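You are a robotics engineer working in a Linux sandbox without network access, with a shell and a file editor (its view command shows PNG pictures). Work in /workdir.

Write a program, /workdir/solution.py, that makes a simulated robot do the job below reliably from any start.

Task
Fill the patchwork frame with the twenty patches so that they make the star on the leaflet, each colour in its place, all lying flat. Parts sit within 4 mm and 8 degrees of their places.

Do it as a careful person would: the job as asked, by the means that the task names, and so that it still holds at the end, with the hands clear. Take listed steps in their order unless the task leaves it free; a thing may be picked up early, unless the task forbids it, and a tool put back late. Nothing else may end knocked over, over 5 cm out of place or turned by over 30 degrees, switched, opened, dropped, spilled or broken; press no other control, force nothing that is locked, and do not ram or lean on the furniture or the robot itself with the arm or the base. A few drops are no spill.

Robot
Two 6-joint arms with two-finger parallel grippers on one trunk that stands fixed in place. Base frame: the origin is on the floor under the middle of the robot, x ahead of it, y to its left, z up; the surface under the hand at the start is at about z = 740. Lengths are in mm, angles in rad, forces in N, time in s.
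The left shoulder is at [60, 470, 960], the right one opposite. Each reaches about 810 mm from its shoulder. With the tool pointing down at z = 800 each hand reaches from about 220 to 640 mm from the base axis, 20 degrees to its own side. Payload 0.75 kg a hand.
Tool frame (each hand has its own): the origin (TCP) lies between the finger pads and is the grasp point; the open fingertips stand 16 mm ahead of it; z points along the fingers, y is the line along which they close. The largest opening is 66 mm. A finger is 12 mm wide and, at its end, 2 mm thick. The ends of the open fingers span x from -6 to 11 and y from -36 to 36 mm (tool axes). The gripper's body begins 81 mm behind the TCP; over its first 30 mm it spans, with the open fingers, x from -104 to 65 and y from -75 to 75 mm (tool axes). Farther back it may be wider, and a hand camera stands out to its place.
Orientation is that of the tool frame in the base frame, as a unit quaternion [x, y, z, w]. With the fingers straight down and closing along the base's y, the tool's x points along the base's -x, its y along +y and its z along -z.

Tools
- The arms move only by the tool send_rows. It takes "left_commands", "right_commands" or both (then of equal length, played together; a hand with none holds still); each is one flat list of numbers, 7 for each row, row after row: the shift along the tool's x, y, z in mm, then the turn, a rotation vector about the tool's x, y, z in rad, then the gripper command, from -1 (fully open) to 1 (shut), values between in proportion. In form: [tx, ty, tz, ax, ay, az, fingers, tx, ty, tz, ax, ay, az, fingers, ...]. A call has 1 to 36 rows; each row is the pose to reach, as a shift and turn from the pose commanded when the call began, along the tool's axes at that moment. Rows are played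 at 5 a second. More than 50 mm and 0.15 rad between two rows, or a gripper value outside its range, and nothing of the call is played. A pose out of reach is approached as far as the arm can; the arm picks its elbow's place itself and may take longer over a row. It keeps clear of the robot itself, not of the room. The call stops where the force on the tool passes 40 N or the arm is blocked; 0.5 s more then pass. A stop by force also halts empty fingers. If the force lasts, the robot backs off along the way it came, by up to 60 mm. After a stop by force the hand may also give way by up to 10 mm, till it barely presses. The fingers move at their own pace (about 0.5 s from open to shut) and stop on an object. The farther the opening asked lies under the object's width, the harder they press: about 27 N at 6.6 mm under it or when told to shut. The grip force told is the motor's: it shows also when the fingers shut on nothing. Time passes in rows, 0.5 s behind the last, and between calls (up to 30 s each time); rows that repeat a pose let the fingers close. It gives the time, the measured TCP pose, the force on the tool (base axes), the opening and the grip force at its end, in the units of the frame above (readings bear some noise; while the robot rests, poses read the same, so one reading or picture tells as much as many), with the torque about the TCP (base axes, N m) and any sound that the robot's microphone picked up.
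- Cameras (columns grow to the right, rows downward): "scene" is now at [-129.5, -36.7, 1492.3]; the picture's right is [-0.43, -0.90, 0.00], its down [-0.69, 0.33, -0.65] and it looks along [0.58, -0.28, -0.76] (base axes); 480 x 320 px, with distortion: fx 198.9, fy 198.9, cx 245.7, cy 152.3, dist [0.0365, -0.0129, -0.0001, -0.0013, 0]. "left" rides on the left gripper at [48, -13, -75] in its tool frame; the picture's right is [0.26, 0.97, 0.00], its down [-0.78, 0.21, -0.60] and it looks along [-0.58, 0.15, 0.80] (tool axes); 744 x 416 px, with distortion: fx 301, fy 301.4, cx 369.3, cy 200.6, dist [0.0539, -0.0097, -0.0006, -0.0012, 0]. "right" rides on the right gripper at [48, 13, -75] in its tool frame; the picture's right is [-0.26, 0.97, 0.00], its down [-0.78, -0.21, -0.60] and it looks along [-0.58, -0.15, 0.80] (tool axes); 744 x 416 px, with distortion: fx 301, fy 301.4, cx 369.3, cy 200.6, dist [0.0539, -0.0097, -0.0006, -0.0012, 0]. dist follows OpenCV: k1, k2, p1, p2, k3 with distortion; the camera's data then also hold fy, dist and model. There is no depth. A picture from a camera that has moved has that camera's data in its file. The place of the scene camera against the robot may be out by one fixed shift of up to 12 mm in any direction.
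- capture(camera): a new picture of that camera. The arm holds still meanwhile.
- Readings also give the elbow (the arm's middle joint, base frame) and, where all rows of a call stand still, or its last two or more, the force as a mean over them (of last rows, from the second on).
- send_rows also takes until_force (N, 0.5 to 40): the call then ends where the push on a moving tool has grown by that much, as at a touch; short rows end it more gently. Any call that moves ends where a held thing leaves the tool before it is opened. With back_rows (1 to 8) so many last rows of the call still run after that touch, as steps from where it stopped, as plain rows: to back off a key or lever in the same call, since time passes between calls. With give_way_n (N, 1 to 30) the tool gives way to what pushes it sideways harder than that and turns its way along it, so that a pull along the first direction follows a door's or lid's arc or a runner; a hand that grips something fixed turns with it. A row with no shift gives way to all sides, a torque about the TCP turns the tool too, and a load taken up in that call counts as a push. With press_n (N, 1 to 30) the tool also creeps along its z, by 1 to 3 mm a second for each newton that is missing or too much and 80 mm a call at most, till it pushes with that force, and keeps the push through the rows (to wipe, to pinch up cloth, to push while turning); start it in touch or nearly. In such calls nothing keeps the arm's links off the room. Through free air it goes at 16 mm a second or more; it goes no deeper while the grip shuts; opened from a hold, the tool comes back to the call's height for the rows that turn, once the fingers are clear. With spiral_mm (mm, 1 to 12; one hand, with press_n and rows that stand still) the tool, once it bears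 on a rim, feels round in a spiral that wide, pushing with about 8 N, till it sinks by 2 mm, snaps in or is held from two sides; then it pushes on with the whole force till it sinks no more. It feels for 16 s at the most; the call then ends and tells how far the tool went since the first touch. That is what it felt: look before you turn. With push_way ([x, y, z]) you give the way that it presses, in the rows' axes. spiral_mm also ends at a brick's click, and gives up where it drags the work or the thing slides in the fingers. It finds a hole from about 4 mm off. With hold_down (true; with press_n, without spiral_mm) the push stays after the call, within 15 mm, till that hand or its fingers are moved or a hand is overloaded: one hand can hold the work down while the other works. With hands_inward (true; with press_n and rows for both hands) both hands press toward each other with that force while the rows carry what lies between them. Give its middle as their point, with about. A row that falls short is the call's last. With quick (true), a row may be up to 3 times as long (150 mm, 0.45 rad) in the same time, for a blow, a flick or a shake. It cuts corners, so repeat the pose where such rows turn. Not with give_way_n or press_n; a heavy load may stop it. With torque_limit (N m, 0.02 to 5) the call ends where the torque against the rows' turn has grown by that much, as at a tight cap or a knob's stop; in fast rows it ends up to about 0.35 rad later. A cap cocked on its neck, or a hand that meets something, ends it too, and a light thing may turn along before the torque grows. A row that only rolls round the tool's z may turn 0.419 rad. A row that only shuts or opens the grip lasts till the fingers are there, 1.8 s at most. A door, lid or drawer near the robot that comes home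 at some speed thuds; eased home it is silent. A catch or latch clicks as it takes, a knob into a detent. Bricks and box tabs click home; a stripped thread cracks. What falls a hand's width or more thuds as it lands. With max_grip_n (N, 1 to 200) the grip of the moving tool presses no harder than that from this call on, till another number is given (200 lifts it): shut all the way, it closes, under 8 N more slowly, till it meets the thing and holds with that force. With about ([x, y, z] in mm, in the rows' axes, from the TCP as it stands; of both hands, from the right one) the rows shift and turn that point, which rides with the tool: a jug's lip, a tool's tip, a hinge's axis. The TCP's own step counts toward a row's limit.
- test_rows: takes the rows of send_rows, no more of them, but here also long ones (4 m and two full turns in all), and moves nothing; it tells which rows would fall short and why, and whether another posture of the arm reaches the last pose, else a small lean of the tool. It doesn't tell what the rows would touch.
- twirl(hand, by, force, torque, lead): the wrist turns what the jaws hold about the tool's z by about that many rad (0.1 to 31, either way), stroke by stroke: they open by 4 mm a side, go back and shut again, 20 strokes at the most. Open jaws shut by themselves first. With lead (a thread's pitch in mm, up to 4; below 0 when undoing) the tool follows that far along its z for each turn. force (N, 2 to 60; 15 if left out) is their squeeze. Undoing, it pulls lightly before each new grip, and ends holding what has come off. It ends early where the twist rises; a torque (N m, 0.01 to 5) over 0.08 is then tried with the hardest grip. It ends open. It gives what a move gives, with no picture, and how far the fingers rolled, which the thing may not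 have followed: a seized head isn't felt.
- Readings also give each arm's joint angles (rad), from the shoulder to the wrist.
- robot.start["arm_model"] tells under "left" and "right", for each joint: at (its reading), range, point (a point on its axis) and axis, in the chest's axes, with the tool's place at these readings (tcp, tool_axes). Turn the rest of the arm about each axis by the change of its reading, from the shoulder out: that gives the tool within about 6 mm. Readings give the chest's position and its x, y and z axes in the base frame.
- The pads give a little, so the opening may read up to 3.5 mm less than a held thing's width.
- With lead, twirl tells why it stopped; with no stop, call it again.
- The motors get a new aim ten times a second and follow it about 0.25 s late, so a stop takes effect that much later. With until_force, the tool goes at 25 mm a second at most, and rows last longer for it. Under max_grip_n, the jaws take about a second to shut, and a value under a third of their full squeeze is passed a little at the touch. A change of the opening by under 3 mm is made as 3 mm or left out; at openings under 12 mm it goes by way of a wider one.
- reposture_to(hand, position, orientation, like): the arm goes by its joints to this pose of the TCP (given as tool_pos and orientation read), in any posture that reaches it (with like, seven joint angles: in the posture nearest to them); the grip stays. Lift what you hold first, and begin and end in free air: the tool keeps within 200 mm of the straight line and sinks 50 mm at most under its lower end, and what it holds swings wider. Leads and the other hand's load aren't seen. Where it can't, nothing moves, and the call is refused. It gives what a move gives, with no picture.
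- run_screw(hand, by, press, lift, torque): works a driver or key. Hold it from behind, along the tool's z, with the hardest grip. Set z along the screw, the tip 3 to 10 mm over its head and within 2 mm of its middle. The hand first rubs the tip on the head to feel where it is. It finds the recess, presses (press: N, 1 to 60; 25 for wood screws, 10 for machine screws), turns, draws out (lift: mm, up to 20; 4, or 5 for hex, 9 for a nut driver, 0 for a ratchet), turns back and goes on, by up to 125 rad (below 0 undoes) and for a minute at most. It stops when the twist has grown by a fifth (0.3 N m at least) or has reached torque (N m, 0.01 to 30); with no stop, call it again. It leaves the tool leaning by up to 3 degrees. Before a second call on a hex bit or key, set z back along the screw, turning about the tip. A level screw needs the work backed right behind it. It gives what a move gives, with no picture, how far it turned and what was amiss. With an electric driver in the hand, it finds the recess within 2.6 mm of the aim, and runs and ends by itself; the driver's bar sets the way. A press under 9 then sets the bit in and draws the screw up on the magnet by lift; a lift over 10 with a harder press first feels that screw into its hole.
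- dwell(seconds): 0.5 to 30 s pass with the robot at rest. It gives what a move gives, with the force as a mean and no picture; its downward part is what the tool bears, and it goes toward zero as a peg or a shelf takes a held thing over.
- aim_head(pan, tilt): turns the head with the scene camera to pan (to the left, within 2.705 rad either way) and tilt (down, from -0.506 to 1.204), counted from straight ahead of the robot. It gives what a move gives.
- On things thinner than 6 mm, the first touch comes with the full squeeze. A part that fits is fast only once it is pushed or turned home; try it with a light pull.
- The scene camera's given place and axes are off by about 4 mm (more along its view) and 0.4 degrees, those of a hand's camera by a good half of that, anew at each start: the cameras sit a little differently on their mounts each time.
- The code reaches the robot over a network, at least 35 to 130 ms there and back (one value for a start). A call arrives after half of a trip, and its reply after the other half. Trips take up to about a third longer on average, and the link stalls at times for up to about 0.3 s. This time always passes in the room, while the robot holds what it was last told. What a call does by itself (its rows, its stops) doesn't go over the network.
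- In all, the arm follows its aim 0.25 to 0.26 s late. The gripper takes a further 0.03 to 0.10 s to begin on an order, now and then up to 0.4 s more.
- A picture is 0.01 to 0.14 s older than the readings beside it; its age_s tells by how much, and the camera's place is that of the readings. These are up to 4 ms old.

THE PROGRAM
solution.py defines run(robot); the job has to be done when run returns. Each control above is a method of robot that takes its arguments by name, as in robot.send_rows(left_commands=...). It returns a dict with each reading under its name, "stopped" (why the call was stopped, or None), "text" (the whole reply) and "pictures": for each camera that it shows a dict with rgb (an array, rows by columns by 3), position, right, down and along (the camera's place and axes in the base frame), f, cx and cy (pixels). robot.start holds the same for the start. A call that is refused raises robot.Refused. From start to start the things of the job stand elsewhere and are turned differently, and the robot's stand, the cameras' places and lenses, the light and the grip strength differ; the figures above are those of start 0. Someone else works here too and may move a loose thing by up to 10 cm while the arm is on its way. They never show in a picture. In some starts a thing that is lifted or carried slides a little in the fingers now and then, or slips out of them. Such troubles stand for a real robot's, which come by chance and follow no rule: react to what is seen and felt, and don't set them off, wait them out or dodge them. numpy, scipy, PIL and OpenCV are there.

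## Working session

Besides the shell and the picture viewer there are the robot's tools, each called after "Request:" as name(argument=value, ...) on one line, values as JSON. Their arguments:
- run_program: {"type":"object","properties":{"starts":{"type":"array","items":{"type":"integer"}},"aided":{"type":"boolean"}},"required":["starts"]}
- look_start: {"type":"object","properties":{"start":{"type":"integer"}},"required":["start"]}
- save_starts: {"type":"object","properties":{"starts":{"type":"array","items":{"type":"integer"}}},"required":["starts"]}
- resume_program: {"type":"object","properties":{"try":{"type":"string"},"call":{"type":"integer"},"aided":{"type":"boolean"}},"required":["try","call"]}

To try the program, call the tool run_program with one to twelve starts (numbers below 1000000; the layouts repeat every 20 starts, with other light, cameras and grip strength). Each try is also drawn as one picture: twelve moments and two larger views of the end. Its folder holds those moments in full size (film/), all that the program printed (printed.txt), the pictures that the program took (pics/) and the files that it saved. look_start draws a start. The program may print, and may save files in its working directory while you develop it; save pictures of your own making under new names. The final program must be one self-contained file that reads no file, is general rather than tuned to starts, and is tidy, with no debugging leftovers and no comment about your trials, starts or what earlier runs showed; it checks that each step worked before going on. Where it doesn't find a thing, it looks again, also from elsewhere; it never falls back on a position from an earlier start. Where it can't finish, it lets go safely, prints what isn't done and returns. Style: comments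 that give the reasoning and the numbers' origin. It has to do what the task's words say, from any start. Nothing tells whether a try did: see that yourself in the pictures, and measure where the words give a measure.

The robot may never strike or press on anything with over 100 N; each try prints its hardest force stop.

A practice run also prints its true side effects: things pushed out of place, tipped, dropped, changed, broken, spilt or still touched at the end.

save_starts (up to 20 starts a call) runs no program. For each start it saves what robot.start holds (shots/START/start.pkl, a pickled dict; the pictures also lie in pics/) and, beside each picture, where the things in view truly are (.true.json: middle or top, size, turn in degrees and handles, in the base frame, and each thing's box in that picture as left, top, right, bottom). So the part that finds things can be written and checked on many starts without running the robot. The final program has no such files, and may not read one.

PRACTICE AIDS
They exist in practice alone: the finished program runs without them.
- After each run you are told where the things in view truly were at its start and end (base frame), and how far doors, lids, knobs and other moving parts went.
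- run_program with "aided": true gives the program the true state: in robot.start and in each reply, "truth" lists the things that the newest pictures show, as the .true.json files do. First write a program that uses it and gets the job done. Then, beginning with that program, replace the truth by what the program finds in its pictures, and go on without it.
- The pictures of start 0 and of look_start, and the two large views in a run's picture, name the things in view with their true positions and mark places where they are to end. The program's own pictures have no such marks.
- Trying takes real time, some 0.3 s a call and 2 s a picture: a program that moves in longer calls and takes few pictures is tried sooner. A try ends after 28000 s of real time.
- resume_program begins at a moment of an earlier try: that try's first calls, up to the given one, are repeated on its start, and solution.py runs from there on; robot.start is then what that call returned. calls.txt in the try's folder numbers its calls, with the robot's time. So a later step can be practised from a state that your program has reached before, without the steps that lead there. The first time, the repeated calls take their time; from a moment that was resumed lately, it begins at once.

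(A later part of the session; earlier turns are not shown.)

```bash
cd /workdir && cat src/c_patch.py src/d_hand.py
```

```text
# ----------------------------------------------------------------------------
# The patches
# ----------------------------------------------------------------------------

# Measured in the hand cameras' pictures (mm). A patch is a plate, half a millimetre smaller
# all round than its cell, with a barrel-shaped knob on the centre of its inscribed circle.
# Its origin is under the knob.
THICK, TALL = 10.2, 21.0
KNOB = Solid([(radius * np.cos(angle), radius * np.sin(angle), z) for angle in np.arange(16) * np.pi / 8
              for radius, z in ((5.4, THICK), (6.5, 17.7), (5.3, TALL))])
TIP = 1 + np.sqrt(2)     # from the inscribed circle's touching point to a 45 degree corner, in radii
SQUARE = 19.4 * np.array([(1, 1), (-1, 1), (-1, -1), (1, -1)])
SMALL = 11.1 * np.array([(-1, -1), (TIP, -1), (-1, TIP)])
LARGE = 15.9 * np.array([(1, -TIP), (1, TIP), (1 - TIP, 0)])
# The middles of the pink spots that are printed on each cream patch.
SPOTS = np.array([(x, y, THICK) for x, y in ((-15.4, 5.0), (-14.3, -1.4), (-4.1, -9.2), (2.5, 21.9), (3.6, -16.4),
                                             (9.6, -3.8), (10.3, -19.8), (10.8, 28.0), (11.7, 13.9))])
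TOP_EDGE, FOOT_EDGE, KNOB_EDGE = 0, 1, 2


class Kind:
    """Patches of one colour. `tint` is their redness and blueness, `spread` how far its hue
    may stray (rad). Cream has next to no tint and is told by its spots."""

    def __init__(self, name, shape, tint=None, spread=None):
        self.name, self.shape, self.tint, self.spread = name, shape, tint, spread
        self.body = Solid([(x, y, z) for x, y in shape for z in (0, THICK)])
        self.period = np.pi / 2 if shape is SQUARE else 2 * np.pi

    def corners(self, place):
        return self.shape @ place[..., :2, :2].swapaxes(-1, -2) + place[..., None, :2, 3]

    def strength(self, redness, blueness):
        """How much of the tint there is, 1 being all of it."""
        return (redness * self.tint[0] + blueness * self.tint[1]) / np.dot(self.tint, self.tint)

    def likeness(self, picture):
        if self not in picture.likeness:
            picture.likeness[self] = self._likeness(picture)
        return picture.likeness[self]

    def _likeness(self, picture):
        if self.tint is None:
            return (ramp(picture.light, 0.3, 0.45) * ramp(np.abs(picture.redness - 0.15), 0.35, 0.25)
                    * ramp(picture.blueness - picture.redness, -0.02, -0.1) * ramp(picture.blueness, -0.35, -0.25))
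        hue = wrap(np.arctan2(picture.blueness, picture.redness) - np.arctan2(self.tint[1], self.tint[0]))
        return (ramp(self.strength(picture.redness, picture.blueness), 0.25, 0.55)
                * ramp(np.abs(hue), self.spread, 0.6 * self.spread))


# Red's hue lies 0.33 rad from pink's and wood's 0.45 from yellow's; green and blue have no rival.
GREEN = Kind("green", SQUARE, (-0.52, -0.39), 0.6)
CREAM = Kind("cream", LARGE)
PINK = Kind("pink", SMALL, (0.46, 0.22), 0.3)
BLUE = Kind("blue", SMALL, (-0.27, 0.46), 0.7)
YELLOW = Kind("yellow", SQUARE, (0.16, -1.15), 0.33)
RED = Kind("red", SQUARE, (1.1, 0.08), 0.3)
KINDS = (GREEN, CREAM, PINK, BLUE, YELLOW, RED)


def spottiness(redness, per_mm):
    """High on reddish spots of about 4 mm."""
    return cv2.GaussianBlur(redness, (0, 0), 1.0 * per_mm) - cv2.GaussianBlur(redness, (0, 0), 2.2 * per_mm)


def find_spots(picture, place, reach, solids):
    """The cream patch's spots as pairs of edge points, one across and one down."""
    points = carry(place, SPOTS)
    per_mm = picture.focal[0] / np.linalg.norm(place[:3, 3] - picture.place[:3, 3])
    around = points[:, None] + 1.5 * np.array([(1, 0, 0), (-1, 0, 0), (0, 1, 0), (0, -1, 0)])
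    looked = ((sample(picture.clear, picture.pixels(around)) > 0.99).all(axis=1)
              & in_sight(picture, around.reshape(-1, 3), solids).reshape(-1, 4).all(axis=1))
    offsets = ground_grid((-reach, reach + 0.1), (-reach, reach + 0.1), 0.25, 0).reshape(-1, 3)[:, :2]
    windows = picture.pixels(points)[:, None] + offsets
    spotty = sample(spottiness(picture.redness, per_mm), windows)
    best = (spotty * (1 - 0.05 * (offsets ** 2).sum(axis=1) / reach ** 2)).argmax(axis=1)
    good = looked & (spotty.max(axis=1) > 0.02) & (np.abs(offsets[best]).max(axis=1) < reach)
    found = windows[np.arange(len(SPOTS)), best]
    return (np.repeat(SPOTS[good], 2, axis=0), np.repeat(found[good], 2, axis=0),
            np.tile(np.eye(2), (good.sum(), 1)), np.full(2 * good.sum(), 3.0), 2 * looked.sum())


def fit_patch(picture, kind, prior, sigma, reaches, solids=()):
    layers = np.dstack([picture.colour, kind.likeness(picture)])
    eye = picture.place[:3, 3]

    def measure(place, reach):
        if kind.tint is None:
            return find_spots(picture, place, reach, [(KNOB, place), *solids])
        segments = [(a + 0.08 * (b - a), b + 0.08 * (a - b), out, TOP_EDGE if a[2] else FOOT_EDGE)
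                    for a, b, out in kind.body.outline(picture, place) if a[2] == b[2]]
        # The patch's colour lies outside the knob's outline.
        segments += [(a, b, -out, KNOB_EDGE) for a, b, out in KNOB.outline(picture, place)]
        edges = Edges(segments, 2.0)
        at, normal, offsets, strips = edges.profiles(picture, place, reach)
        profiles = sample(layers, strips).mean(axis=2)
        response, sharp = step_response(profiles[..., :3], profiles[..., 3])
        # The sides darken towards their foot, where only the tint ends sharply.
        logs = np.log(profiles[..., :3] + 0.02)
        fading = -gaussian_filter1d(kind.strength(logs[..., 0] - logs[..., 1], logs[..., 2] - logs[..., 1]),
                                    2, axis=1, order=1)
        foot = (edges.kind == FOOT_EDGE)[:, None]
        response = np.where(foot, ramp(fading, 0.01, 0.08), response)
        usable = picture.usable(strips)
        offset, strength = strongest(response * usable, np.where(foot, fading, sharp), offsets, reach)
        points = carry(place, edges.points)
        inward = carry(place, edges.points - 2 * edges.outward / np.linalg.norm(edges.outward, axis=1)[:, None])
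        looked = usable[:, len(offsets) // 2] & in_sight(picture, points, solids) & np.where(
            edges.kind == KNOB_EDGE, kind.body.blocks(place, eye, 2 * inward - eye),
            in_sight(picture, inward, [(KNOB, place)]))
        good = looked & (strength > 0.25)
        return (edges.points[good], (at + offset[:, None] * normal)[good], normal[good],
                np.array([1.0, 0.3, 0.5])[edges.kind[good]], looked.sum())

    return fit_edges(picture, prior, sigma, measure, reaches)


def search_patches(picture, kind, middle, radius):
    """Rough poses of all that looks like a patch of this kind within a square of the table.
    Wherever its colour gathers, its expected look is tried at every turn, in a view from above."""
    step, half = 1.25, 48.0
    top = TRAY_Z + THICK
    grid = ground_grid(middle[0] + np.array([-1, 1]) * (radius + 80), middle[1] + np.array([-1, 1]) * (radius + 80),
                       step, top)
    pixels, eye = picture.pixels(grid), picture.place[:3, 3]
    clear = sample(picture.clear, pixels)
    like = sample(kind.likeness(picture), pixels) * clear
    if kind.tint is None:
        spotty = spottiness(sample(picture.redness, pixels), 1 / step)
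        like = ramp(spotty, 0.01, 0.06) * cv2.erode(like, disc(1))
    else:
        like = cv2.morphologyEx(like, cv2.MORPH_CLOSE, disc(2))
    gathered = cv2.GaussianBlur(like, (0, 0), (11 if kind.tint is None else 8) / step)
    seeds = ((gathered == cv2.dilate(gathered, disc(8))) & (gathered > (0.015 if kind.tint is None else 0.2))
             & (np.abs(grid[..., :2] - middle).max(axis=-1) < radius)
             & (np.linalg.norm(grid - eye, axis=-1) < min(330, (eye[2] - top) / 0.55)))
    size, span, places = int(2 * half / step), int((half + 24) / step), []
    for i, j in np.argwhere(seeds):
        window = np.s_[i - span:i + span, j - span:j + span]

        def drawn(corners):
            shadow = eye + (corners - eye) * (top - eye[2]) / (corners[:, 2:] - eye[2])
            image = np.zeros((size, size), np.float32)
            fill_hull(image, (shadow - grid[i, j] + half)[:, 1::-1] / step, 1)
            return image

        best = (-np.inf, None)
        for yaw in np.arange(0, kind.period, np.radians(5 if kind.tint is None else 10)):
            place = flat_pose(*grid[i, j, :2], TRAY_Z, yaw)
            body, knob = drawn(carry(place, kind.body.corners)), drawn(carry(place, KNOB.corners))
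            if kind.tint is None:
                wanted = sum(drawn(spot + KNOB.corners * [0.25, 0.25, 0]) for spot in carry(place, SPOTS)) * (1 - knob)
                unwanted = body * (1 - wanted) * (1 - knob)
            else:
                wanted = body * (1 - knob)
                unwanted = np.maximum(cv2.dilate(body, disc(4)) - body, knob)
            score = cv2.matchTemplate(like[window] - 0.25 * clear[window], wanted / wanted.sum(), cv2.TM_CCORR)
            score -= cv2.matchTemplate(like[window], unwanted / unwanted.sum(), cv2.TM_CCORR)
            at = np.unravel_index(score.argmax(), score.shape)
            if score[at] > best[0]:
                best = score[at], flat_pose(*grid[window][at][:2] + half, TRAY_Z, yaw)
        # Real patches score 0.3 to 0.65, cloth and the leaflet's print under 0.2.
        if best[0] > 0.2:
            places.append(best[1])
    return places


def is_sure(kind, fit):
    """Enough of the patch agrees with the fit: 4 spots, or 40 mm of its outline."""
    return fit.share > 0.6 and fit.hits >= (8 if kind is CREAM else 20)


class Patch:
    def __init__(self, kind, place):
        self.kind, self.place = kind, place

    def distance(self, place):
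        return np.linalg.norm(self.place[:2, 3] - place[:2, 3])


def solids_of(patches):
    return [(solid, patch.place) for patch in patches for solid in (patch.kind.body, KNOB)]
# ----------------------------------------------------------------------------
# An arm with its camera
# ----------------------------------------------------------------------------

# Corners of the gripper's bracket, camera housing and finger rail (mm, tool frame).
HAND_OUTLINE = np.array([(x, side * y, z) for side in (-1, 1) for x, y, z in (
    (-104, 25, -92), (-110, 25, -112), (65, 35, -65), (65, 35, -110), (20, 75, -65), (-20, 75, -65),
    (8, 5, 16), (0, 45, -200))], float)


class Hand(Arm):
    def __init__(self, robot, side):
        super().__init__(robot, side)
        self.white = self.table = None
        self.calibrated = self.parked = False
        self.lens = Picture(robot.start["pictures"][side])
        self.lens.hide_fingers(self.mount, FULL_OPENING, 8)

    def look(self):
        picture = Picture(self.robot.capture(camera=self.side)["pictures"][self.side])
        # The picture's own camera place is the reading at the moment it was taken.
        self.q = self.match(self.q, picture.place @ inverse(self.given_mount), 1e-3)
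        picture.place = self.tool @ self.mount
        picture.hide_fingers(self.mount, self.width, 3 if self.calibrated else 14)
        if self.white is None:
            self.white = picture.table_white(self.tool[:2, 3], 300)
        picture.balance(self.white)
        return picture

    def park(self):
        """Folded up in front of its own shoulder, out of the other arm's way."""
        if not self.parked:
            self.travel(raised(self.tool, max(0, 850 - self.tool[2, 3])),
                        pose(tool_axes(0, 0), [self.shoulder[0] + 250, 1.1 * self.shoulder[1], 950]))
        self.parked = True

    def room(self, position, axes):
        """How far the whole hand stays in front of the leaflet."""
        return self.table.room(position[..., None, :] + HAND_OUTLINE @ np.swapaxes(axes, -1, -2)).min(axis=-1)

    def too_far(self, position, axes):
        too_far = super().too_far(position, axes)
        if self.table:
            room = self.room(position, axes)
            too_far |= room < min(room[0], room[-1], 15) - 1
        return too_far

    def viewpoints(self, heights):
        """A spread of safe tool poses above the table to choose views from."""
        stands = np.array(list(itertools.product(
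            np.arange(250, 660, 45), np.arange(-640, 420, 45), heights,
            np.radians(np.arange(-150, 151, 30)), (-0.3, 0, 0.3))))
        position, axes = stands[:, :3], tool_axes(stands[:, 3], stands[:, 4])
        free = self.within_reach(position, axes, slack=2) & (self.room(position, axes) > 30)
        poses = np.tile(np.eye(4), (free.sum(), 1, 1))
        poses[:, :3, :3], poses[:, :3, 3] = axes[free], position[free]
        return poses[::len(poses) // 2500 + 1]

    def sees(self, poses, points, farthest, border=0):
        """For each tool pose and point: would the point show, at least `border` pixels
        from the fingers and the picture's edge, and no more than 50 degrees aslant?"""
        cameras = poses @ self.mount
        rays = (points[None] - cameras[:, None, :3, 3]).astype(np.float32)
        seen = rays @ cameras[:, :3, :3].astype(np.float32)
        pixels = seen[..., :2] / np.maximum(seen[..., 2:], 1) * self.lens.focal + self.lens.centre
        room = cv2.distanceTransform(np.pad(self.lens.clear, 1).astype(np.uint8), cv2.DIST_L2, 3)[1:-1, 1:-1]
        distance = np.linalg.norm(rays, axis=-1)
        return (sample(room, pixels) > border) & (distance < farthest) & (-rays[..., 2] > 0.64 * distance)

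    def in_order(self, poses):
        """Nearest first, by the joints' travel."""
        left = dict(enumerate(self.solve(poses[:, :3, 3], poses[:, :3, :3])[0]))
        q, order = self.q, []
        while left:
            order.append(min(left, key=lambda i: np.abs((left[i] - q) * [3, 3, 3, 1, 1, 1]).max()))
            q = left.pop(order[-1])
        return poses[order]

    def calibration_views(self, frame, count):
        """Poses that show the frame well and differ as much as possible in every joint."""
        poses = self.viewpoints((800, 840, 880))
        marks = carry(frame, ground_grid((-90, 91), (-90, 91), 22.5, 0).reshape(-1, 3))
        shown = self.sees(poses, marks, 330).mean(axis=1)
        poses = poses[shown >= min(0.6, np.sort(shown)[-8 * count])]
        q = self.solve(poses[:, :3, 3], poses[:, :3, :3])[0] * [2, 2, 2, 2, 1.5, 0.7]
        picks = [np.linalg.norm(q - q.mean(axis=0), axis=1).argmin()]
        while len(picks) < count:
            picks.append(np.linalg.norm(q[:, None] - q[picks], axis=-1).min(axis=1).argmax())
        return self.in_order(poses[picks])

    def covering_views(self, points, farthest, most):
        """Few poses that between them show as many of the points as can be seen."""
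        poses = self.viewpoints((830, 860, 900))
        shown = self.sees(poses, points, farthest, border=45)
        unseen, picks = shown.any(axis=0), []
        while unseen.any() and len(picks) < most:
            picks.append((shown & unseen).sum(axis=1).argmax())
            unseen &= ~shown[picks[-1]]
        return self.in_order(poses[picks])


class Sighting:
    """A thing's pose in a camera's frame, with the motor angles at that moment."""

    # What constant joint offsets leave unexplained: 0.3 mm and 1.5 mrad.
    UNEXPLAINED = np.diag(np.array([0.3] * 3 + [1.5e-3] * 3) ** 2)

    def __init__(self, hand, picture, fit, kind=None):
        self.hand, self.q, self.kind = hand, hand.q.copy(), kind
        self.seen = inverse(picture.place) @ fit.place
        self.whiten = np.linalg.inv(np.linalg.cholesky(fit.covariance + self.UNEXPLAINED))
        self.doubt = np.trace(fit.covariance[:3, :3]) / fit.share ** 4

    def turn(self, angle):
        self.seen = self.seen @ pose(rz(angle))
        self.whiten = self.whiten @ np.kron(np.eye(2), rz(angle))

    def place(self):
        return self.hand.forward(self.q + self.hand.offset) @ self.hand.mount @ self.seen


def calibrate(hands, groups, heights):
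    """Find each arm's joint offsets and its camera's mounting, together with the places of the
    things that were sighted. Each group holds the sightings of one thing, which lies flat at
    about the height given. Returns the places, and for each group its sightings' misses in sigmas."""
    sightings = [sighting for group in groups for sighting in group]
    thing = np.repeat(np.arange(len(groups)), [len(group) for group in groups])
    owner = np.array([hands.index(sighting.hand) for sighting in sightings])
    q, seen, whiten = (np.array([getattr(sighting, name) for sighting in sightings])
                       for name in ("q", "seen", "whiten"))
    guess = np.array([(*group[0].place()[:2, 3], z, yaw_of(group[0].place())) for group, z in zip(groups, heights)])
    # The task's figures: tool off by 2 to 6 degrees, cameras by about 2.5 mm and 0.25 degrees.
    sigma = np.r_[np.tile([0.03] * 3 + [0.05] * 3 + [2.5] * 3 + [0.005] * 3, len(hands)),
                  np.tile([50, 50, 0.4, 0.3], len(groups))]
    split = 12 * len(hands)

    def unpack(x):
        x = x * sigma
        for hand, own in zip(hands, x[:split].reshape(-1, 12)):
            hand.offset, hand.mount = own[:6], moved_by(hand.given_mount, own[6:])
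        return guess + x[split:].reshape(-1, 4)

    def misses(x):
        places, found = unpack(x)[thing], np.empty_like(seen)
        for i, hand in enumerate(hands):
            found[owner == i] = hand.forward(q[owner == i] + hand.offset) @ hand.mount @ seen[owner == i]
        back = np.swapaxes(found[:, :3, :3], 1, 2)
        return apply(whiten, np.c_[apply(back, places[:, :3] - found[:, :3, 3]), log_rot(back @ rz(places[:, 3]))])

    x = np.zeros(len(sigma))
    x[:split] = np.concatenate([[*hand.offset, *difference(hand.given_mount, hand.mount)] for hand in hands]) / sigma[:split]
    # The robust loss lets a wrong sighting, or a patch that lies lower than a tray, stand apart.
    for loss in ("soft_l1", "cauchy"):
        x = least_squares(lambda x: np.r_[misses(x).ravel(), x], x, loss=loss, f_scale=2, ftol=1e-4, max_nfev=30).x
    miss = np.linalg.norm(misses(x), axis=1)
    return [flat_pose(*place) for place in unpack(x)], [miss[thing == i] for i in range(len(groups))]


def group_sightings(sightings):
    """Sightings of the same patch, the surest first. No two knobs stand closer than 28 mm."""
    groups = []
    for sighting in sorted(sightings, key=lambda sighting: sighting.doubt):
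        place = sighting.place()
        near = [group for group in groups if np.linalg.norm((group[0].place() - place)[:2, 3]) < 25]
        if not near:
            groups.append([sighting])
        for group in near:
            turn = yaw_of(group[0].place()) - yaw_of(place)
            if group[0].kind is sighting.kind and abs(wrap(turn, sighting.kind.period)) < 0.25:
                # A square looks the same at every quarter turn; name the same one in all sightings.
                sighting.turn(turn - wrap(turn, sighting.kind.period))
                group.append(sighting)
                break
    return groups
```

```bash
cd /workdir && cat src/e_plan.py src/dev.py
```

```text
# ----------------------------------------------------------------------------
# The star, and how to get a patch to its cell
# ----------------------------------------------------------------------------

# The leaflet's steps, in their order.
STEPS = ((GREEN,), (CREAM,), (PINK, BLUE), (YELLOW, RED))


class Cell:
    """A patch's place in the frame. It is laid a little outward of it, at `packed`: that
    gathers the frame's play in the middle and leaves the last squares 2 mm all round."""

    def __init__(self, kind, place, packed):
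        self.kind, self.place, self.packed = kind, place, packed


def star():
    """The leaflet's star is the same at every quarter turn, but for yellow and red taking turns
    in the middle. A right triangle's inscribed circle has a radius of 0.293 of a short side."""
    small, large = 0.293 * CELL, 0.293 * CELL * np.sqrt(2)
    cells = []
    for quarter in range(4):
        turn = pose(rz(quarter * np.pi / 2))
        for kind, x, y, yaw, (dx, dy) in (
                (GREEN, 1.5 * CELL, 1.5 * CELL, 0, (0.7, 0.7)),
                (CREAM, 2 * CELL - large, 0, 0, (0.7, 0)),
                (BLUE, CELL + small, CELL - small, -np.pi / 2, (1.3, 0.5)),
                (PINK, CELL + small, small - CELL, 0, (1.3, -0.5)),
                ((YELLOW, RED)[quarter % 2], CELL / 2, CELL / 2, 0, (1.0, 1.0))):
            cells.append(Cell(kind, turn @ flat_pose(x, y, 0, yaw), turn @ flat_pose(x + dx, y + dy, 0, yaw)))
    return cells


def deviation(kind, place, wanted):
    """Distance (mm) and turn (rad) between two poses of a patch."""
    return np.linalg.norm((place - wanted)[:2, 3]), abs(wrap(yaw_of(place) - yaw_of(wanted), kind.period))


def widest_way_in(corners, others):
    """The shift of a patch's outline, in the frame's coordinates, that keeps it farthest from the
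    rim and from other outlines, and that distance. More than 3.5 mm isn't sought."""
    shifts = ground_grid((-10, 10.1), (-10, 10.1), 0.25, 0).reshape(-1, 3)[:, :2]
    gap = INNER - np.abs(corners + shifts[:, None]).max(axis=(1, 2))
    for other in others:
        # Two convex outlines are as far apart as along the best of their sides' normals.
        sides = np.vstack([np.roll(outline, 1, axis=0) - outline for outline in (corners, other)])
        normals = np.vstack([sides, -sides])[:, ::-1] * [1, -1]
        normals /= np.linalg.norm(normals, axis=1, keepdims=True)
        apart = (other @ normals.T).min(axis=0) - (corners @ normals.T).max(axis=0)
        gap = np.minimum(gap, (apart - shifts @ normals.T).max(axis=1))
    best = (np.minimum(gap, 3.5) - 0.05 * np.linalg.norm(shifts, axis=1)).argmax()
    return shifts[best], gap[best]


# The pads hold the knob here (tool frame): 4 mm behind the fingertips, in the middle of their width.
GRIP_POINT = np.array([2.5, 0, 12.0])
# A patch is carried with its underside here, 16 mm over the knobs in the frame.
CARRY_Z = 785.0
# Leaning the tool adds up to 120 mm of reach; at 35 degrees its bracket is 13 mm over the knobs.
LEANS = np.radians([-15, -8, 0, 8, 15, 20, 25, 30, 35])
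YAWS = np.radians(np.arange(0, 360, 7.5))
# What an extra put-down costs, against 1 for a lean of 26 degrees or a joint near its limit.
REGRIP_COST = 3.0


def grip_pose(yaw, lean):
    """The tool in a patch's frame, with the fingertips' lower corner 1.5 mm over the plate."""
    axes = tool_axes(yaw, lean)
    height = THICK + 1.5 + 4.3 * np.cos(lean) + 5 * abs(np.sin(lean))
    return pose(axes, np.array([0, 0, height]) - axes @ GRIP_POINT)


GRIPS = np.array([[grip_pose(yaw, lean) for yaw in YAWS] for lean in LEANS])


def grip_costs(hands, places):
    """How awkward each grip is on a patch at each place, by place, hand, lean and yaw;
    infinite where the hand can't get there or lift it from there."""
    tools = np.asarray(places)[:, None, None] @ GRIPS
    position, axes = tools[..., :3, 3], tools[..., :3, :3]
    costs = []
    for hand in hands:
        q, bend = hand.solve(position, axes)
        room = hand.room(position, axes)
        to_limit = np.minimum(q - hand.limits[:, 0], hand.limits[:, 1] - q).min(axis=-1)
        cost = ((LEANS[:, None] / 0.45) ** 2 + ramp(bend, 0.8, 0.4) + ramp(to_limit, 0.25, 0.05)
                + ramp(q[..., 4], 0.8, 0.4) + ramp(np.abs(q[..., 3]), 0.5, 1.4) + ramp(room, 40, 10))
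        possible = (room > 10) & hand.within_reach(position, axes) & hand.within_reach(position + [0, 0, 45], axes)
        costs.append(np.where(possible, cost, np.inf).astype(np.float32))
    return np.stack(costs, axis=1)


def free_spots(table, frame, patches, kind):
    """Where a patch can be put down for a new grip: poses by spot and turn, and which of
    them lie flat on a tray or the bare table, 10 mm from everything else."""
    depth = table.tray_depth(table.grid)
    free = ((depth > 8) | ((depth < -4) & table.bare)) & (table.room(table.grid) > 0)
    free &= np.abs(carry(inverse(frame), table.grid)[..., :2]).max(axis=-1) > OUTER
    free = free.astype(np.uint8)
    for patch in patches:
        fill_hull(free, table.cell_of(patch.kind.corners(patch.place)), 0)
    distance = cv2.distanceTransform(free, cv2.DIST_L2, 3) * table.STEP
    middles = ground_grid((230, 600), (-520, 320), 20, 0).reshape(-1, 3)
    middles = middles[sample(distance, table.cell_of(middles)) > 26]
    places = np.array([[flat_pose(x, y, z, yaw) for yaw in YAWS]
                       for (x, y, _), z in zip(middles, map(table.level, middles))]).reshape(-1, len(YAWS), 4, 4)
    corners = kind.corners(places)
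    outline = np.concatenate([corners, (corners + np.roll(corners, 1, axis=2)) / 2], axis=2)
    return places, sample(distance, table.cell_of(outline)).min(axis=-1) > 10 + table.STEP


class Move:
    """One hand takes a patch with one grip and carries it to a place: in a cell, or else on a free spot."""

    def __init__(self, cost, hand, patch, grip, place, cell):
        self.cost, self.hand, self.patch, self.grip, self.place, self.cell = cost, hand, patch, grip, place, cell


def cheapest_move(hands, patch, places, cells, finish):
    """`finish` is what it costs to let go at each place with each grip, and all that follows."""
    total = finish + grip_costs(hands, [patch.place])
    at, hand, lean, yaw = np.unravel_index(total.argmin(), total.shape)
    return Move(total.min(), hands[hand], patch, GRIPS[lean, yaw], places[at], cells[at])


def spot_costs(hands, spots, free, finish):
    """What it costs to put a patch down on each spot with each grip and to get it from there to
    where `finish` says, through a second spot if need be."""
    # Turning the patch on its spot only shifts the grips round.
    turned = (np.arange(len(YAWS))[:, None] + np.arange(len(YAWS))) % len(YAWS)
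    costs = np.moveaxis(grip_costs(hands, spots[:, 0])[..., turned], 3, 1)[free] + REGRIP_COST / 2
    for _ in range(2):
        through = costs + (costs + finish).min(axis=(1, 2, 3), keepdims=True)
        finish = np.minimum(finish, through.min(axis=0))
    return through


import pickle, time, builtins, traceback
_f=open('dev.txt','w',buffering=1)
np.set_printoptions(precision=1,suppress=True,linewidth=220)
class Spy:
    """development only: records every call"""
    def __init__(s,robot): s._r=robot; s.start=robot.start; s.Refused=robot.Refused; s.log=[('start',{},robot.start)]; s.t=0; s.pics=0; s.truth=None
    def __getattr__(s,n):
        f=getattr(s._r,n)
        def g(**kw):
            r=f(**kw); k=dict(r); s.t=r.get('time',s.t)
            if r.get('truth'): s.truth=r['truth']
            if k.get('pictures'):
                s.pics+=1; k['pictures']={c:{**p,'rgb':cv2.imencode('.png',p['rgb'],[cv2.IMWRITE_PNG_COMPRESSION,1])[1]} for c,p in k['pictures'].items()}
            s.log.append((n,kw,k))
            if r.get('stopped'): say('STOPPED',r['stopped'])
            return r
        return g
SPY=[None]; EV=[]
def say(*a): builtins.print('%4d %5.0f'%(len(SPY[0].log)-1,SPY[0].t),*a,file=_f)
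def xyzw(m): return np.r_[m[:3,3],np.degrees(yaw_of(m))]
def snap(job): return dict(frame=job.frame,patches=[(p.kind.name,p.place.copy()) for p in job.patches],held=job.patches.index(job.held) if job.held in job.patches else None,in_hand=job.in_hand,cal={h.side:(h.offset,h.mount,h.white) for h in job.hands},table=job.table.__dict__ if job.table and not EV else None)
def hook(cls,name,before=None,after=None):
    f=getattr(cls,name)
    def g(s,*a,**k):
        st=before(s,*a,**k) if before else None
        try: r=f(s,*a,**k)
        except (Setback,Stopped,Impossible) as e:
            if not getattr(e,'told',0): e.told=1; say('!!',name,repr(e))
            raise
        if after: after(s,r,st,*a,**k)
        return r
    setattr(cls,name,g)
_fp=fit_patch; _ff=fit_frame; LAST={}
def fit_patch(picture,kind,prior,sigma,reaches,solids=()):
    f=_fp(picture,kind,prior,sigma,reaches,solids); LAST['p']=(f,prior); return f
def fit_frame(picture,prior,sigma,reaches,solids=()):
    f=_ff(picture,prior,sigma,reaches,solids); LAST['f']=(f,prior); return f
def fs(k):
    f,prior=LAST[k]; return '%.2f/%d d%s'%(f.share,f.hits,difference(prior,f.place)*[1,1,1,57.3,57.3,57.3])
def _survey(j,r,st):
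    say('survey',xyzw(j.frame),[sum(p.kind is k for p in j.patches) for k in KINDS],*[h.offset*1e3 for h in j.hands]); EV.append((len(SPY[0].log)-1,snap(j)))
def _move(j,m):
    y,l=yaw_and_lean(m.grip[:3,:3]); say('== MOVE',m.hand.side,m.patch.kind.name,xyzw(m.patch.place),'->','cell %d'%j.cells.index(m.cell) if m.cell else 'spot',xyzw(m.place),'grip %.0f lean %.0f cost %.1f'%(np.degrees(y),np.degrees(l),m.cost))
def _refit(j,r,st,pic,patch,sigma,reaches):
    if not r or not (sigma is SEATED): say('   refit',patch.kind.name,'held' if patch is j.held else 'nb' if sigma is SEATED else '',r,fs('p'))
def _letgo(j,r,patch):
    c=min((c for c in j.cells if c.kind is patch.kind),key=lambda c:patch.distance(j.frame@c.place))
    if patch.distance(j.frame@c.place)<20:
        d=inverse(j.frame)@patch.place; say('   LAID off packed',(d-c.packed)[:3,3],'%.1f deg'%np.degrees(wrap(yaw_of(d)-yaw_of(c.place),patch.kind.period)))
hook(Job,'survey',after=_survey); hook(Job,'carry_out',before=_move); hook(Job,'refit',after=_refit)
hook(Job,'let_go',before=lambda j:j.held,after=_letgo)
hook(Job,'watch_frame',after=lambda j,r,st,*a:say('   frame',fs('f')))
hook(Job,'pick',after=lambda j,r,st,*a:say('   picked width',j.hand.width,j.in_hand[:3,3]))
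hook(Job,'recover',before=lambda j:say('RECOVER width',j.hand.width)); hook(Job,'hunt',before=lambda j,k,a,r:say('HUNT',k.name,a[:2,3],r),after=lambda j,r,st,*a:say('hunt',r))
hook(Job,'inspect',before=lambda j:say('INSPECT'),after=lambda j,r,st:say('inspect',r,*['%.1f/%.0f'%(d[0],np.degrees(d[1])) for d in [min(deviation(c.kind,p.place,j.frame@c.place) for p in j.patches if p.kind is c.kind) for c in j.cells]]))
hook(Job,'find_frame_again',before=lambda j:say('FRAME AGAIN',fs('f')),after=lambda j,r,st:say('frame at',xyzw(j.frame)))
for _n in ('confirm','watch_held','lay','next_move'): hook(Job,_n)
JOB=[None]
hook(Job,'do',before=lambda j:JOB.__setitem__(0,j))
hook(Hand,'look',after=lambda h,r,st:EV.append((len(SPY[0].log)-1,snap(JOB[0]))) if EV else None)
def _nudge(h,r,st,target,point,**k):
    say('      nudge',st,'->',(carry(h.tool,point)-carry(target,point)),'%.1f'%np.degrees(log_rot(h.tool[:3,:3]@target[:3,:3].T)[2]),*k.values())
hook(Arm,'nudge',before=lambda h,target,point,**k:carry(h.tool,point)-carry(target,point),after=_nudge)
_run=run
def run(robot):
    SPY[0]=robot=Spy(robot); t0=time.time(); c0=time.process_time()
    try: _run(robot)
    except Exception: say(traceback.format_exc()); raise
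    finally:
        say('END pics %d real %.0f cpu %.0f'%(robot.pics,time.time()-t0,time.process_time()-c0)); pickle.dump((robot.log,EV),open('log2.pkl','wb'))
```

```bash
cd /workdir && cat src/f_job.py
```

```text
# ----------------------------------------------------------------------------
# The job
# ----------------------------------------------------------------------------

# The knob is 13 mm wide: this leaves 5 mm on each side, and 4 mm to the next knobs in the star.
OPENING = 23.0
# The task allows 4 mm and 8 degrees; the pictures may be out by 0.7 mm and 2 degrees.
SEATED_WITHIN = (3.2, np.radians(5.5))
# How far a thing may be from where it is expected: x, y, z (mm) and the turns about them (rad).
ROUGHLY = np.array([8, 8, 8, 0.04, 0.04, 0.15])
LYING = np.array([5, 5, 1.0, 0.01, 0.01, 0.12])
SEATED = np.array([1.5, 1.5, 0.5, 0.005, 0.005, 0.04])
GRIPPED = np.array([2, 2, 0.7, 0.015, 0.015, 0.1])
FRAME_UNSEEN = np.array([20, 20, 20, 0.08, 0.08, 0.08])
FRAME_KNOWN = np.array([2, 2, 0.7, 0.003, 0.003, 0.012])


class Setback(Exception):
    """A step did not work out; the job goes on from what is seen then."""


class Impossible(Exception):
    """The job cannot be finished."""


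class Job:
    def __init__(self, robot):
        self.robot = robot
        self.hands = [Hand(robot, side) for side in ("right", "left")]
        self.hand = self.hands[0]
        self.cells, self.patches = star(), []
        self.frame = self.table = None
        self.held = self.in_hand = None

    def use(self, hand):
        """Only one arm is over the table at a time."""
        if hand is not self.hand:
            self.hand.park()
        self.hand, hand.parked = hand, False

    def view_from(self, hand, stand):
        self.use(hand)
        hand.travel(stand, opening=FULL_OPENING)
        return hand.look()

    # -- Getting to know the table and the arms --------------------------------

    def overview(self):
        """The scene camera's picture and the frame in it, with both arms out of the way."""
        for hand in self.hands:
            hand.park()
        for pan in (None, -0.2, -0.7, 0.3):
            if pan is not None:
                self.robot.aim_head(pan=pan, tilt=0.9)
            picture = Picture(self.robot.capture(camera="scene")["pictures"]["scene"])
            ahead = np.array([450.0, -100.0])     # the middle of what the two arms reach
            picture.balance(picture.table_white(ahead, 400))
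            frame, score = search_frame(picture, ahead, 350)
            if score > 0.2:
                return picture, frame
        raise Impossible("the frame is not in sight")

    def take_table(self, picture, frame):
        self.table = Table(picture, frame)
        for hand in self.hands:
            hand.table = self.table

    def locate_frame(self, picture, radius):
        """Search the picture for the frame, keeping to the same side as its far one."""
        place, score = search_frame(picture, self.frame[:2, 3], radius)
        place = flat_pose(*place[:3, 3], yaw_of(self.frame) + wrap(yaw_of(place) - yaw_of(self.frame), np.pi / 2))
        fit = fit_frame(picture, place, FRAME_UNSEEN, (24, 14, 8, 4, 3))
        level_sure = np.diag(fit.covariance)[3:].max() < 0.015 ** 2
        return fit if score > 0.3 and fit.share > 0.5 and fit.hits > 80 and level_sure else None

    def detect(self, picture, kinds=KINDS, around=None, radius=240):
        """(kind, fit) for the patches that show clearly and lie about flat."""
        found = []
        for kind in kinds:
            for place in search_patches(picture, kind, (picture.place if around is None else around)[:2, 3], radius):
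                fit = fit_patch(picture, kind, place, ROUGHLY, (8, 5, 3), self.solids_near(place, beyond=15))
                if is_sure(kind, fit) and self.table.room(fit.place[:3, 3]) > -40:
                    found.append((kind, fit))
        return found

    def table_points(self, around, radius):
        """Points of the table to be looked at, one every 25 mm."""
        points = ground_grid((230, 740), (-650, 450), 25, TRAY_Z + THICK).reshape(-1, 3)
        return points[(np.linalg.norm(points[:, :2] - around[:2, 3], axis=1) < radius) & (self.table.room(points) > -20)]

    def survey(self):
        """The hands are up to 25 mm and 6 degrees from where they are read, almost wholly through
        constant offsets in the joints. Looking at the frame and the patches from many postures
        gives those offsets and the places of all the things at once."""
        scene, rough = self.overview()
        self.take_table(scene, rough)
        of_patches = []
        for _ in range(3):
            self.frame, of_frame = rough, []
            for hand in self.hands:
                for stand in hand.calibration_views(rough, 8):
                    picture = self.view_from(hand, stand)
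                    fit = self.locate_frame(picture, 130)
                    of_frame += [Sighting(hand, picture, fit)] if fit else []
                    of_patches += [Sighting(hand, picture, fit, kind) for kind, fit in self.detect(picture)]
            # The views only count if the frame has stayed where it was.
            scene, rough = self.overview()
            if len(of_frame) >= 4 and np.abs(difference(self.frame, rough) * [1, 1, 1, 0, 0, 100]).max() < 8:
                break
        else:
            raise Impossible("the hand cameras don't get a steady view of the frame")
        points = self.table_points(rough, 600)
        points = points[self.table.tray_depth(points) > -60] if len(self.table.trays) == 2 else points
        for hand in self.hands:
            for stand in hand.covering_views(points[(points[:, 1] - rough[1, 3]) * hand.shoulder[1] > 0], 300, 9):
                picture = self.view_from(hand, stand)
                of_patches += [Sighting(hand, picture, fit, kind) for kind, fit in self.detect(picture)]
        groups = []
        for _ in range(3):
            places, _ = calibrate(self.hands, [of_frame] + groups, [FLOOR_Z] + [TRAY_Z] * len(groups))
            self.frame, placed, groups = levelled(places[0], FLOOR_Z), zip(groups, places[1:]), group_sightings(of_patches)
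        for hand in self.hands:
            hand.calibrated = True
        # The scene camera may be out by a fixed shift, which the frame gives away.
        scene.place[:2, 3] += (self.frame - rough)[:2, 3]
        self.take_table(scene, self.frame)
        for group, place in sorted(placed, key=lambda entry: -len(entry[0])):
            kind = group[0].kind
            if sum(patch.kind is kind for patch in self.patches) < sum(cell.kind is kind for cell in self.cells):
                self.note(kind, place)

    # -- Keeping track of things -----------------------------------------------

    def frame_distance(self, place):
        """How far a place is from the frame's middle, along the frame's sides."""
        return np.abs((inverse(self.frame) @ place)[:2, 3]).max()

    def resting(self, place):
        """The pose of a patch that lies flat there."""
        return levelled(place, self.frame[2, 3] if self.frame_distance(place) < INNER else self.table.level(place[:3, 3]))

    def solids_near(self, place, beyond):
        near = [patch for patch in self.patches if beyond < patch.distance(place) < 75]
        return solids_of(near) + (rim_solids(self.frame) if self.frame_distance(place) < 130 else [])

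    def note(self, kind, place):
        """Enter a patch that was seen, in place of any that was thought to lie there."""
        self.patches = [patch for patch in self.patches if patch.distance(place) > 15]
        self.patches.append(Patch(kind, self.resting(place)))
        self.table.make_room(place)

    def refit(self, picture, patch, sigma, reaches):
        prior = patch.place if patch is self.held else self.resting(patch.place)
        solids = [entry for entry in self.solids_near(prior, beyond=-1) if entry[1] is not patch.place]
        fit = fit_patch(picture, patch.kind, prior, sigma, reaches, solids)
        if is_sure(patch.kind, fit):
            patch.place = fit.place
        return is_sure(patch.kind, fit)

    def confirm(self, picture, patch):
        """Measure a patch that lies under the hand; forget it if it isn't there."""
        if self.refit(picture, patch, LYING, (14, 8, 4, 3)):
            return
        last = patch.place
        for _, fit in self.detect(picture, [patch.kind], last, 20):
            patch.place = fit.place
            if deviation(patch.kind, fit.place, last)[1] < 0.2 and self.refit(picture, patch, LYING, (4, 3)):
                return
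        self.lose(patch)
        raise Setback(f"a {patch.kind.name} patch is not where it was")

    def lose(self, patch):
        self.patches.remove(patch)
        self.hunt(patch.kind, patch.place, (50, 140))

    def hunt(self, kind, around, radii):
        """Look for a patch that is missing, in widening circles, till one turns up."""
        known = sum(patch.kind is kind for patch in self.patches)
        for radius in radii:
            points = self.table_points(around, radius)
            for hand in sorted(self.hands, key=lambda hand: np.linalg.norm(hand.shoulder - around[:3, 3])):
                for stand in hand.covering_views(points, 230 + radius / 3, 2 + radius // 40):
                    picture = self.view_from(hand, stand)
                    for _, fit in self.detect(picture, [kind]):
                        if all(patch.distance(fit.place) > 15 or patch.kind is not kind for patch in self.patches):
                            self.note(kind, fit.place)
                    if sum(patch.kind is kind for patch in self.patches) > known:
                        return True
        return False

    def watch_frame(self, picture, around):
        """Follow the frame, and the patches in it near a place."""
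        inside = [patch for patch in self.patches if self.frame_distance(patch.place) < INNER and patch is not self.held]
        solids = solids_of(inside + ([self.held] if self.held else []))
        fit = fit_frame(picture, levelled(self.frame, FLOOR_Z), FRAME_KNOWN, (8, 5, 3), solids)
        if fit.share < 0.4:
            raise FrameMoved()
        for patch in inside:
            patch.place = fit.place @ inverse(self.frame) @ patch.place
        self.frame = fit.place
        for patch in inside:
            if patch.distance(around) < 62:
                self.refit(picture, patch, SEATED, (6, 3))

    def find_frame_again(self):
        before, rough = self.frame, self.overview()[1]
        inside = [patch for patch in self.patches if self.frame_distance(patch.place) < INNER]
        self.frame = flat_pose(*rough[:3, 3], yaw_of(before) + wrap(yaw_of(rough) - yaw_of(before), np.pi / 2))
        for hand in self.hands:
            for stand in hand.calibration_views(self.frame, 3):
                fit = self.locate_frame(self.view_from(hand, stand), 60)
                if fit:
                    self.frame = levelled(fit.place, FLOOR_Z)
                    for patch in inside:
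                        patch.place = self.frame @ inverse(before) @ patch.place
                    return
        raise Impossible("the frame has moved out of the hand cameras' sight")

    # -- Deciding what to do next ------------------------------------------------

    def way_in(self, cell, patches):
        """Where to lower a patch beside those that lie in the frame, and how much play it has there."""
        to_frame = inverse(self.frame)
        others = [patch.kind.corners(to_frame @ patch.place) for patch in patches
                  if patch.distance(self.frame @ cell.place) < 75]
        return widest_way_in(cell.kind.corners(cell.packed), others)

    def seated(self):
        """The patch in each filled cell. One that crowds an empty cell is to be laid again."""
        seated = {}
        for cell, patch in itertools.product(self.cells, self.patches):
            if patch.kind is cell.kind and np.less(deviation(cell.kind, patch.place, self.frame @ cell.place), SEATED_WITHIN).all():
                seated[cell] = patch
        for cell in set(self.cells) - set(seated):
            if self.way_in(cell, seated.values())[1] < 0.8:
                beside = [other for other in seated if np.linalg.norm((other.place - cell.place)[:2, 3]) < 46]
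                del seated[max(beside, key=lambda other: np.dot(
                    deviation(other.kind, seated[other].place, self.frame @ other.packed), (1, 25)))]
        return seated

    def best_move(self, patch, cells):
        """The cheapest way to one of the cells, straight or by a put-down for a new grip."""
        others = [other for other in self.patches if other is not patch]
        ends = [(self.frame @ cell.packed @ pose(rz(turn)), cell) for cell in cells
                if cell.kind is patch.kind and self.way_in(cell, others)[1] > 0
                for turn in np.arange(0, 6.2, patch.kind.period)]
        finish, moves = np.zeros((1,) + (len(self.hands),) + GRIPS.shape[:2]), []
        if ends:
            places, cells = zip(*ends)
            finish = grip_costs(self.hands, places)
            moves.append(cheapest_move(self.hands, patch, places, cells, finish))
        if not moves or moves[0].cost > REGRIP_COST + 1:
            spots, free = free_spots(self.table, self.frame, others, patch.kind)
            if free.any():
                through = spot_costs(self.hands, spots, free, finish.min(axis=0))
                # Of spots that are equally good, a near one is better.
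                through += np.linalg.norm((spots[free] - patch.place)[:, :2, 3], axis=1)[:, None, None, None] / 1000
                moves.append(cheapest_move(self.hands, patch, spots[free], [None] * free.sum(), through))
        return min(moves, key=lambda move: move.cost)

    def next_move(self):
        """What lies astray in the frame comes first, then the leaflet's steps in their order."""
        seated = self.seated()
        empty = [cell for cell in self.cells if cell not in seated]
        if not empty:
            return None
        loose = [patch for patch in self.patches if patch not in seated.values()]
        due = [patch for patch in loose if self.frame_distance(patch.place) < OUTER + 10]
        if not due:
            step = next(step for step in STEPS if any(cell.kind in step for cell in empty))
            kinds = [kind for kind in step if any(cell.kind is kind for cell in empty)]
            due = [patch for patch in loose if patch.kind in kinds]
            if not due:
                if not self.hunt(kinds[0], self.frame, (200, 650)):
                    raise Impossible(f"a {kinds[0].name} patch is nowhere to be seen")
                return self.next_move()
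        move = min((self.best_move(patch, empty) for patch in due), key=lambda move: move.cost)
        if not np.isfinite(move.cost):
            raise Impossible(f"a {move.patch.kind.name} patch or its cell is out of reach")
        return move

    # -- Handling ---------------------------------------------------------------

    def pick(self, patch, grip):
        hand = self.hand
        hand.travel(levelled(patch.place, CARRY_Z) @ grip, opening=OPENING)
        self.confirm(hand.look(), patch)
        target = levelled(patch.place, patch.place[2, 3]) @ grip
        hand.travel(raised(target, 1), stride=12)
        hand.settle(target, GRIP_POINT, across=1.0, height=0.8)
        hand.fingers(0)
        if not self.has_knob():
            raise Setback("the fingers missed the knob")
        # Shutting draws the knob to the middle between the fingers.
        self.held, self.in_hand = patch, inverse(hand.tool) @ levelled(patch.place, patch.place[2, 3])
        self.in_hand[1, 3] = 0
        hand.travel(raised(hand.tool, CARRY_Z - patch.place[2, 3]), stride=15)

    def has_knob(self):
        """The 13 mm knob reads as about 11 between the soft pads."""
        return self.hand.opening == 0 and 8 < self.hand.width < 15

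    def watch_held(self, picture):
        """Measure how the patch sits in the fingers. Its tilt shows too faintly to be taken over."""
        tool = self.hand.tool
        self.held.place = expected = tool @ self.in_hand
        if not self.has_knob() or not self.refit(picture, self.held, GRIPPED, (10, 6, 3)):
            raise Setback("the patch has slipped in the fingers")
        change = difference(expected, self.held.place) * [1, 1, 1, 0, 0, 1]
        self.in_hand = moved_by(self.in_hand, change)

    def tool_for(self, place):
        return place @ inverse(self.in_hand)

    def held_miss(self, place):
        """Where the held patch is against a place, by the readings."""
        return (self.hand.tool @ self.in_hand - place)[:3, 3]

    def lay(self, cell, turn):
        """Lower the patch where it has most play, then slide it to its place: the arm comes to rest
        up to 1 mm off, and the gaps of the finished star are no wider than that."""
        hand, point = self.hand, self.in_hand[:3, 3]

        def goal(shift=(0, 0), height=0.0):
            return levelled(self.frame, self.frame[2, 3]) @ pose(position=(*shift, height)) @ cell.packed @ pose(rz(turn))

        def way_in():
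            return self.way_in(cell, [patch for patch in self.patches if patch is not self.held])

        hover = THICK + 5
        hand.travel(self.tool_for(goal(way_in()[0], CARRY_Z - FLOOR_Z)))
        for attempt in range(4):
            hand.travel(self.tool_for(goal(way_in()[0], hover)), stride=10)
            picture = hand.look()
            self.held.place = hand.tool @ self.in_hand
            self.watch_frame(picture, goal())
            self.watch_held(picture)
            shift, play = way_in()
            if play < 0:
                raise Setback("a cell has become too narrow")
            hand.settle(self.tool_for(goal(shift, hover)), point, across=np.clip(play / 4, 0.4, 0.8), height=2.5)
            hand.nudge(self.tool_for(goal(shift, 1.5)), point, learn=False)
            # On a neighbour or the rim it would stand 8 mm higher or more.
            if self.held_miss(goal())[2] < 5:
                break
        else:
            raise Setback("a patch doesn't go into its cell")
        hand.nudge(self.tool_for(goal(height=0.5)), point, stride=2, learn=False)
        for attempt in range(3):
            miss = self.held_miss(goal())
            if np.hypot(*miss[:2]) < 0.7 and miss[2] < 1.2:
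                break
            hand.nudge(self.tool_for(goal()), point, hold_height=miss[2] < 1.2, stride=2, learn=False)
        self.let_go()

    def put_down(self, place):
        hand = self.hand
        hand.travel(self.tool_for(levelled(place, CARRY_Z)))
        hand.travel(self.tool_for(raised(place, 1)), stride=12)
        hand.nudge(self.tool_for(raised(place, -0.5)), self.in_hand[:3, 3], learn=False)
        self.let_go()

    def let_go(self):
        """Open, rise, and see where the patch has come to lie."""
        hand, patch = self.hand, self.held
        patch.place = self.resting(hand.tool @ self.in_hand)
        hand.fingers(OPENING)
        self.held = None
        hand.travel(raised(hand.tool, CARRY_Z - patch.place[2, 3]), stride=12)
        picture = hand.look()
        if self.frame_distance(patch.place) < INNER:
            self.watch_frame(picture, patch.place)
        self.confirm(picture, patch)

    def carry_out(self, move):
        self.use(move.hand)
        self.pick(move.patch, move.grip)
        self.watch_held(self.hand.look())
        if move.cell:
            self.lay(move.cell, yaw_of(inverse(self.frame @ move.cell.packed) @ move.place))
        else:
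            self.put_down(move.place)

    def recover(self):
        """After a setback: rise, and put down what is still held or look for what has been lost."""
        hand, patch = self.hand, self.held
        hand.fingers(hand.opening)
        if patch:
            patch.place = hand.tool @ self.in_hand
        if not self.has_knob():
            self.held = None
            hand.fingers(max(OPENING, hand.opening))
        hand.travel(raised(hand.tool, max(0, CARRY_Z + 25 - hand.tool[2, 3])), stride=15)
        if self.held:
            spots, free = free_spots(self.table, self.frame, [p for p in self.patches if p is not patch], patch.kind)
            tools = spots[free] @ inverse(self.in_hand)
            usable = hand.within_reach(tools[:, :3, 3], tools[:, :3, :3], slack=2) & (hand.room(tools[:, :3, 3], tools[:, :3, :3]) > 15)
            self.put_down(min(spots[free][usable], key=lambda spot: patch.distance(spot) + 30 * abs(wrap(yaw_of(spot) - yaw_of(patch.place)))))
        elif patch:
            self.lose(patch)

    def inspect(self):
        """Measure all the patches in the frame afresh. True if the star is complete."""
        unseen = [patch for patch in self.patches if self.frame_distance(patch.place) < INNER]
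        for hand in self.hands + self.hands:
            if unseen:
                for stand in hand.covering_views(np.array([patch.place[:3, 3] for patch in unseen]), 230, 4):
                    picture = self.view_from(hand, stand)
                    self.watch_frame(picture, pose(position=(0, 0, 0)))
                    unseen = [patch for patch in unseen if np.linalg.norm((patch.place - picture.place)[:3, 3]) > 240
                              or not self.refit(picture, patch, SEATED * 2, (8, 5, 3))]
        for patch in unseen:
            self.lose(patch)
        return not unseen and len(self.seated()) == len(self.cells)

    def do(self):
        self.survey()
        trouble = None
        # Twenty patches, a new grip for half of them, and as many tries again to spare.
        for _ in range(70):
            try:
                if trouble:
                    self.recover()
                    if isinstance(trouble, FrameMoved):
                        self.find_frame_again()
                    trouble = None
                move = self.next_move()
                if move:
                    self.carry_out(move)
                elif self.inspect():
                    return
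            except (Setback, Stopped) as setback:
                trouble = trouble if isinstance(trouble, FrameMoved) else setback
        raise Impossible("too many tries have failed")


class FrameMoved(Setback):
    pass


def run(robot):
    job = Job(robot)
    try:
        job.do()
        print("The star is complete.")
    except (Impossible, Stopped) as reason:
        print(f"Not done: {reason}.")
    for hand in job.hands:
        hand.park()
```

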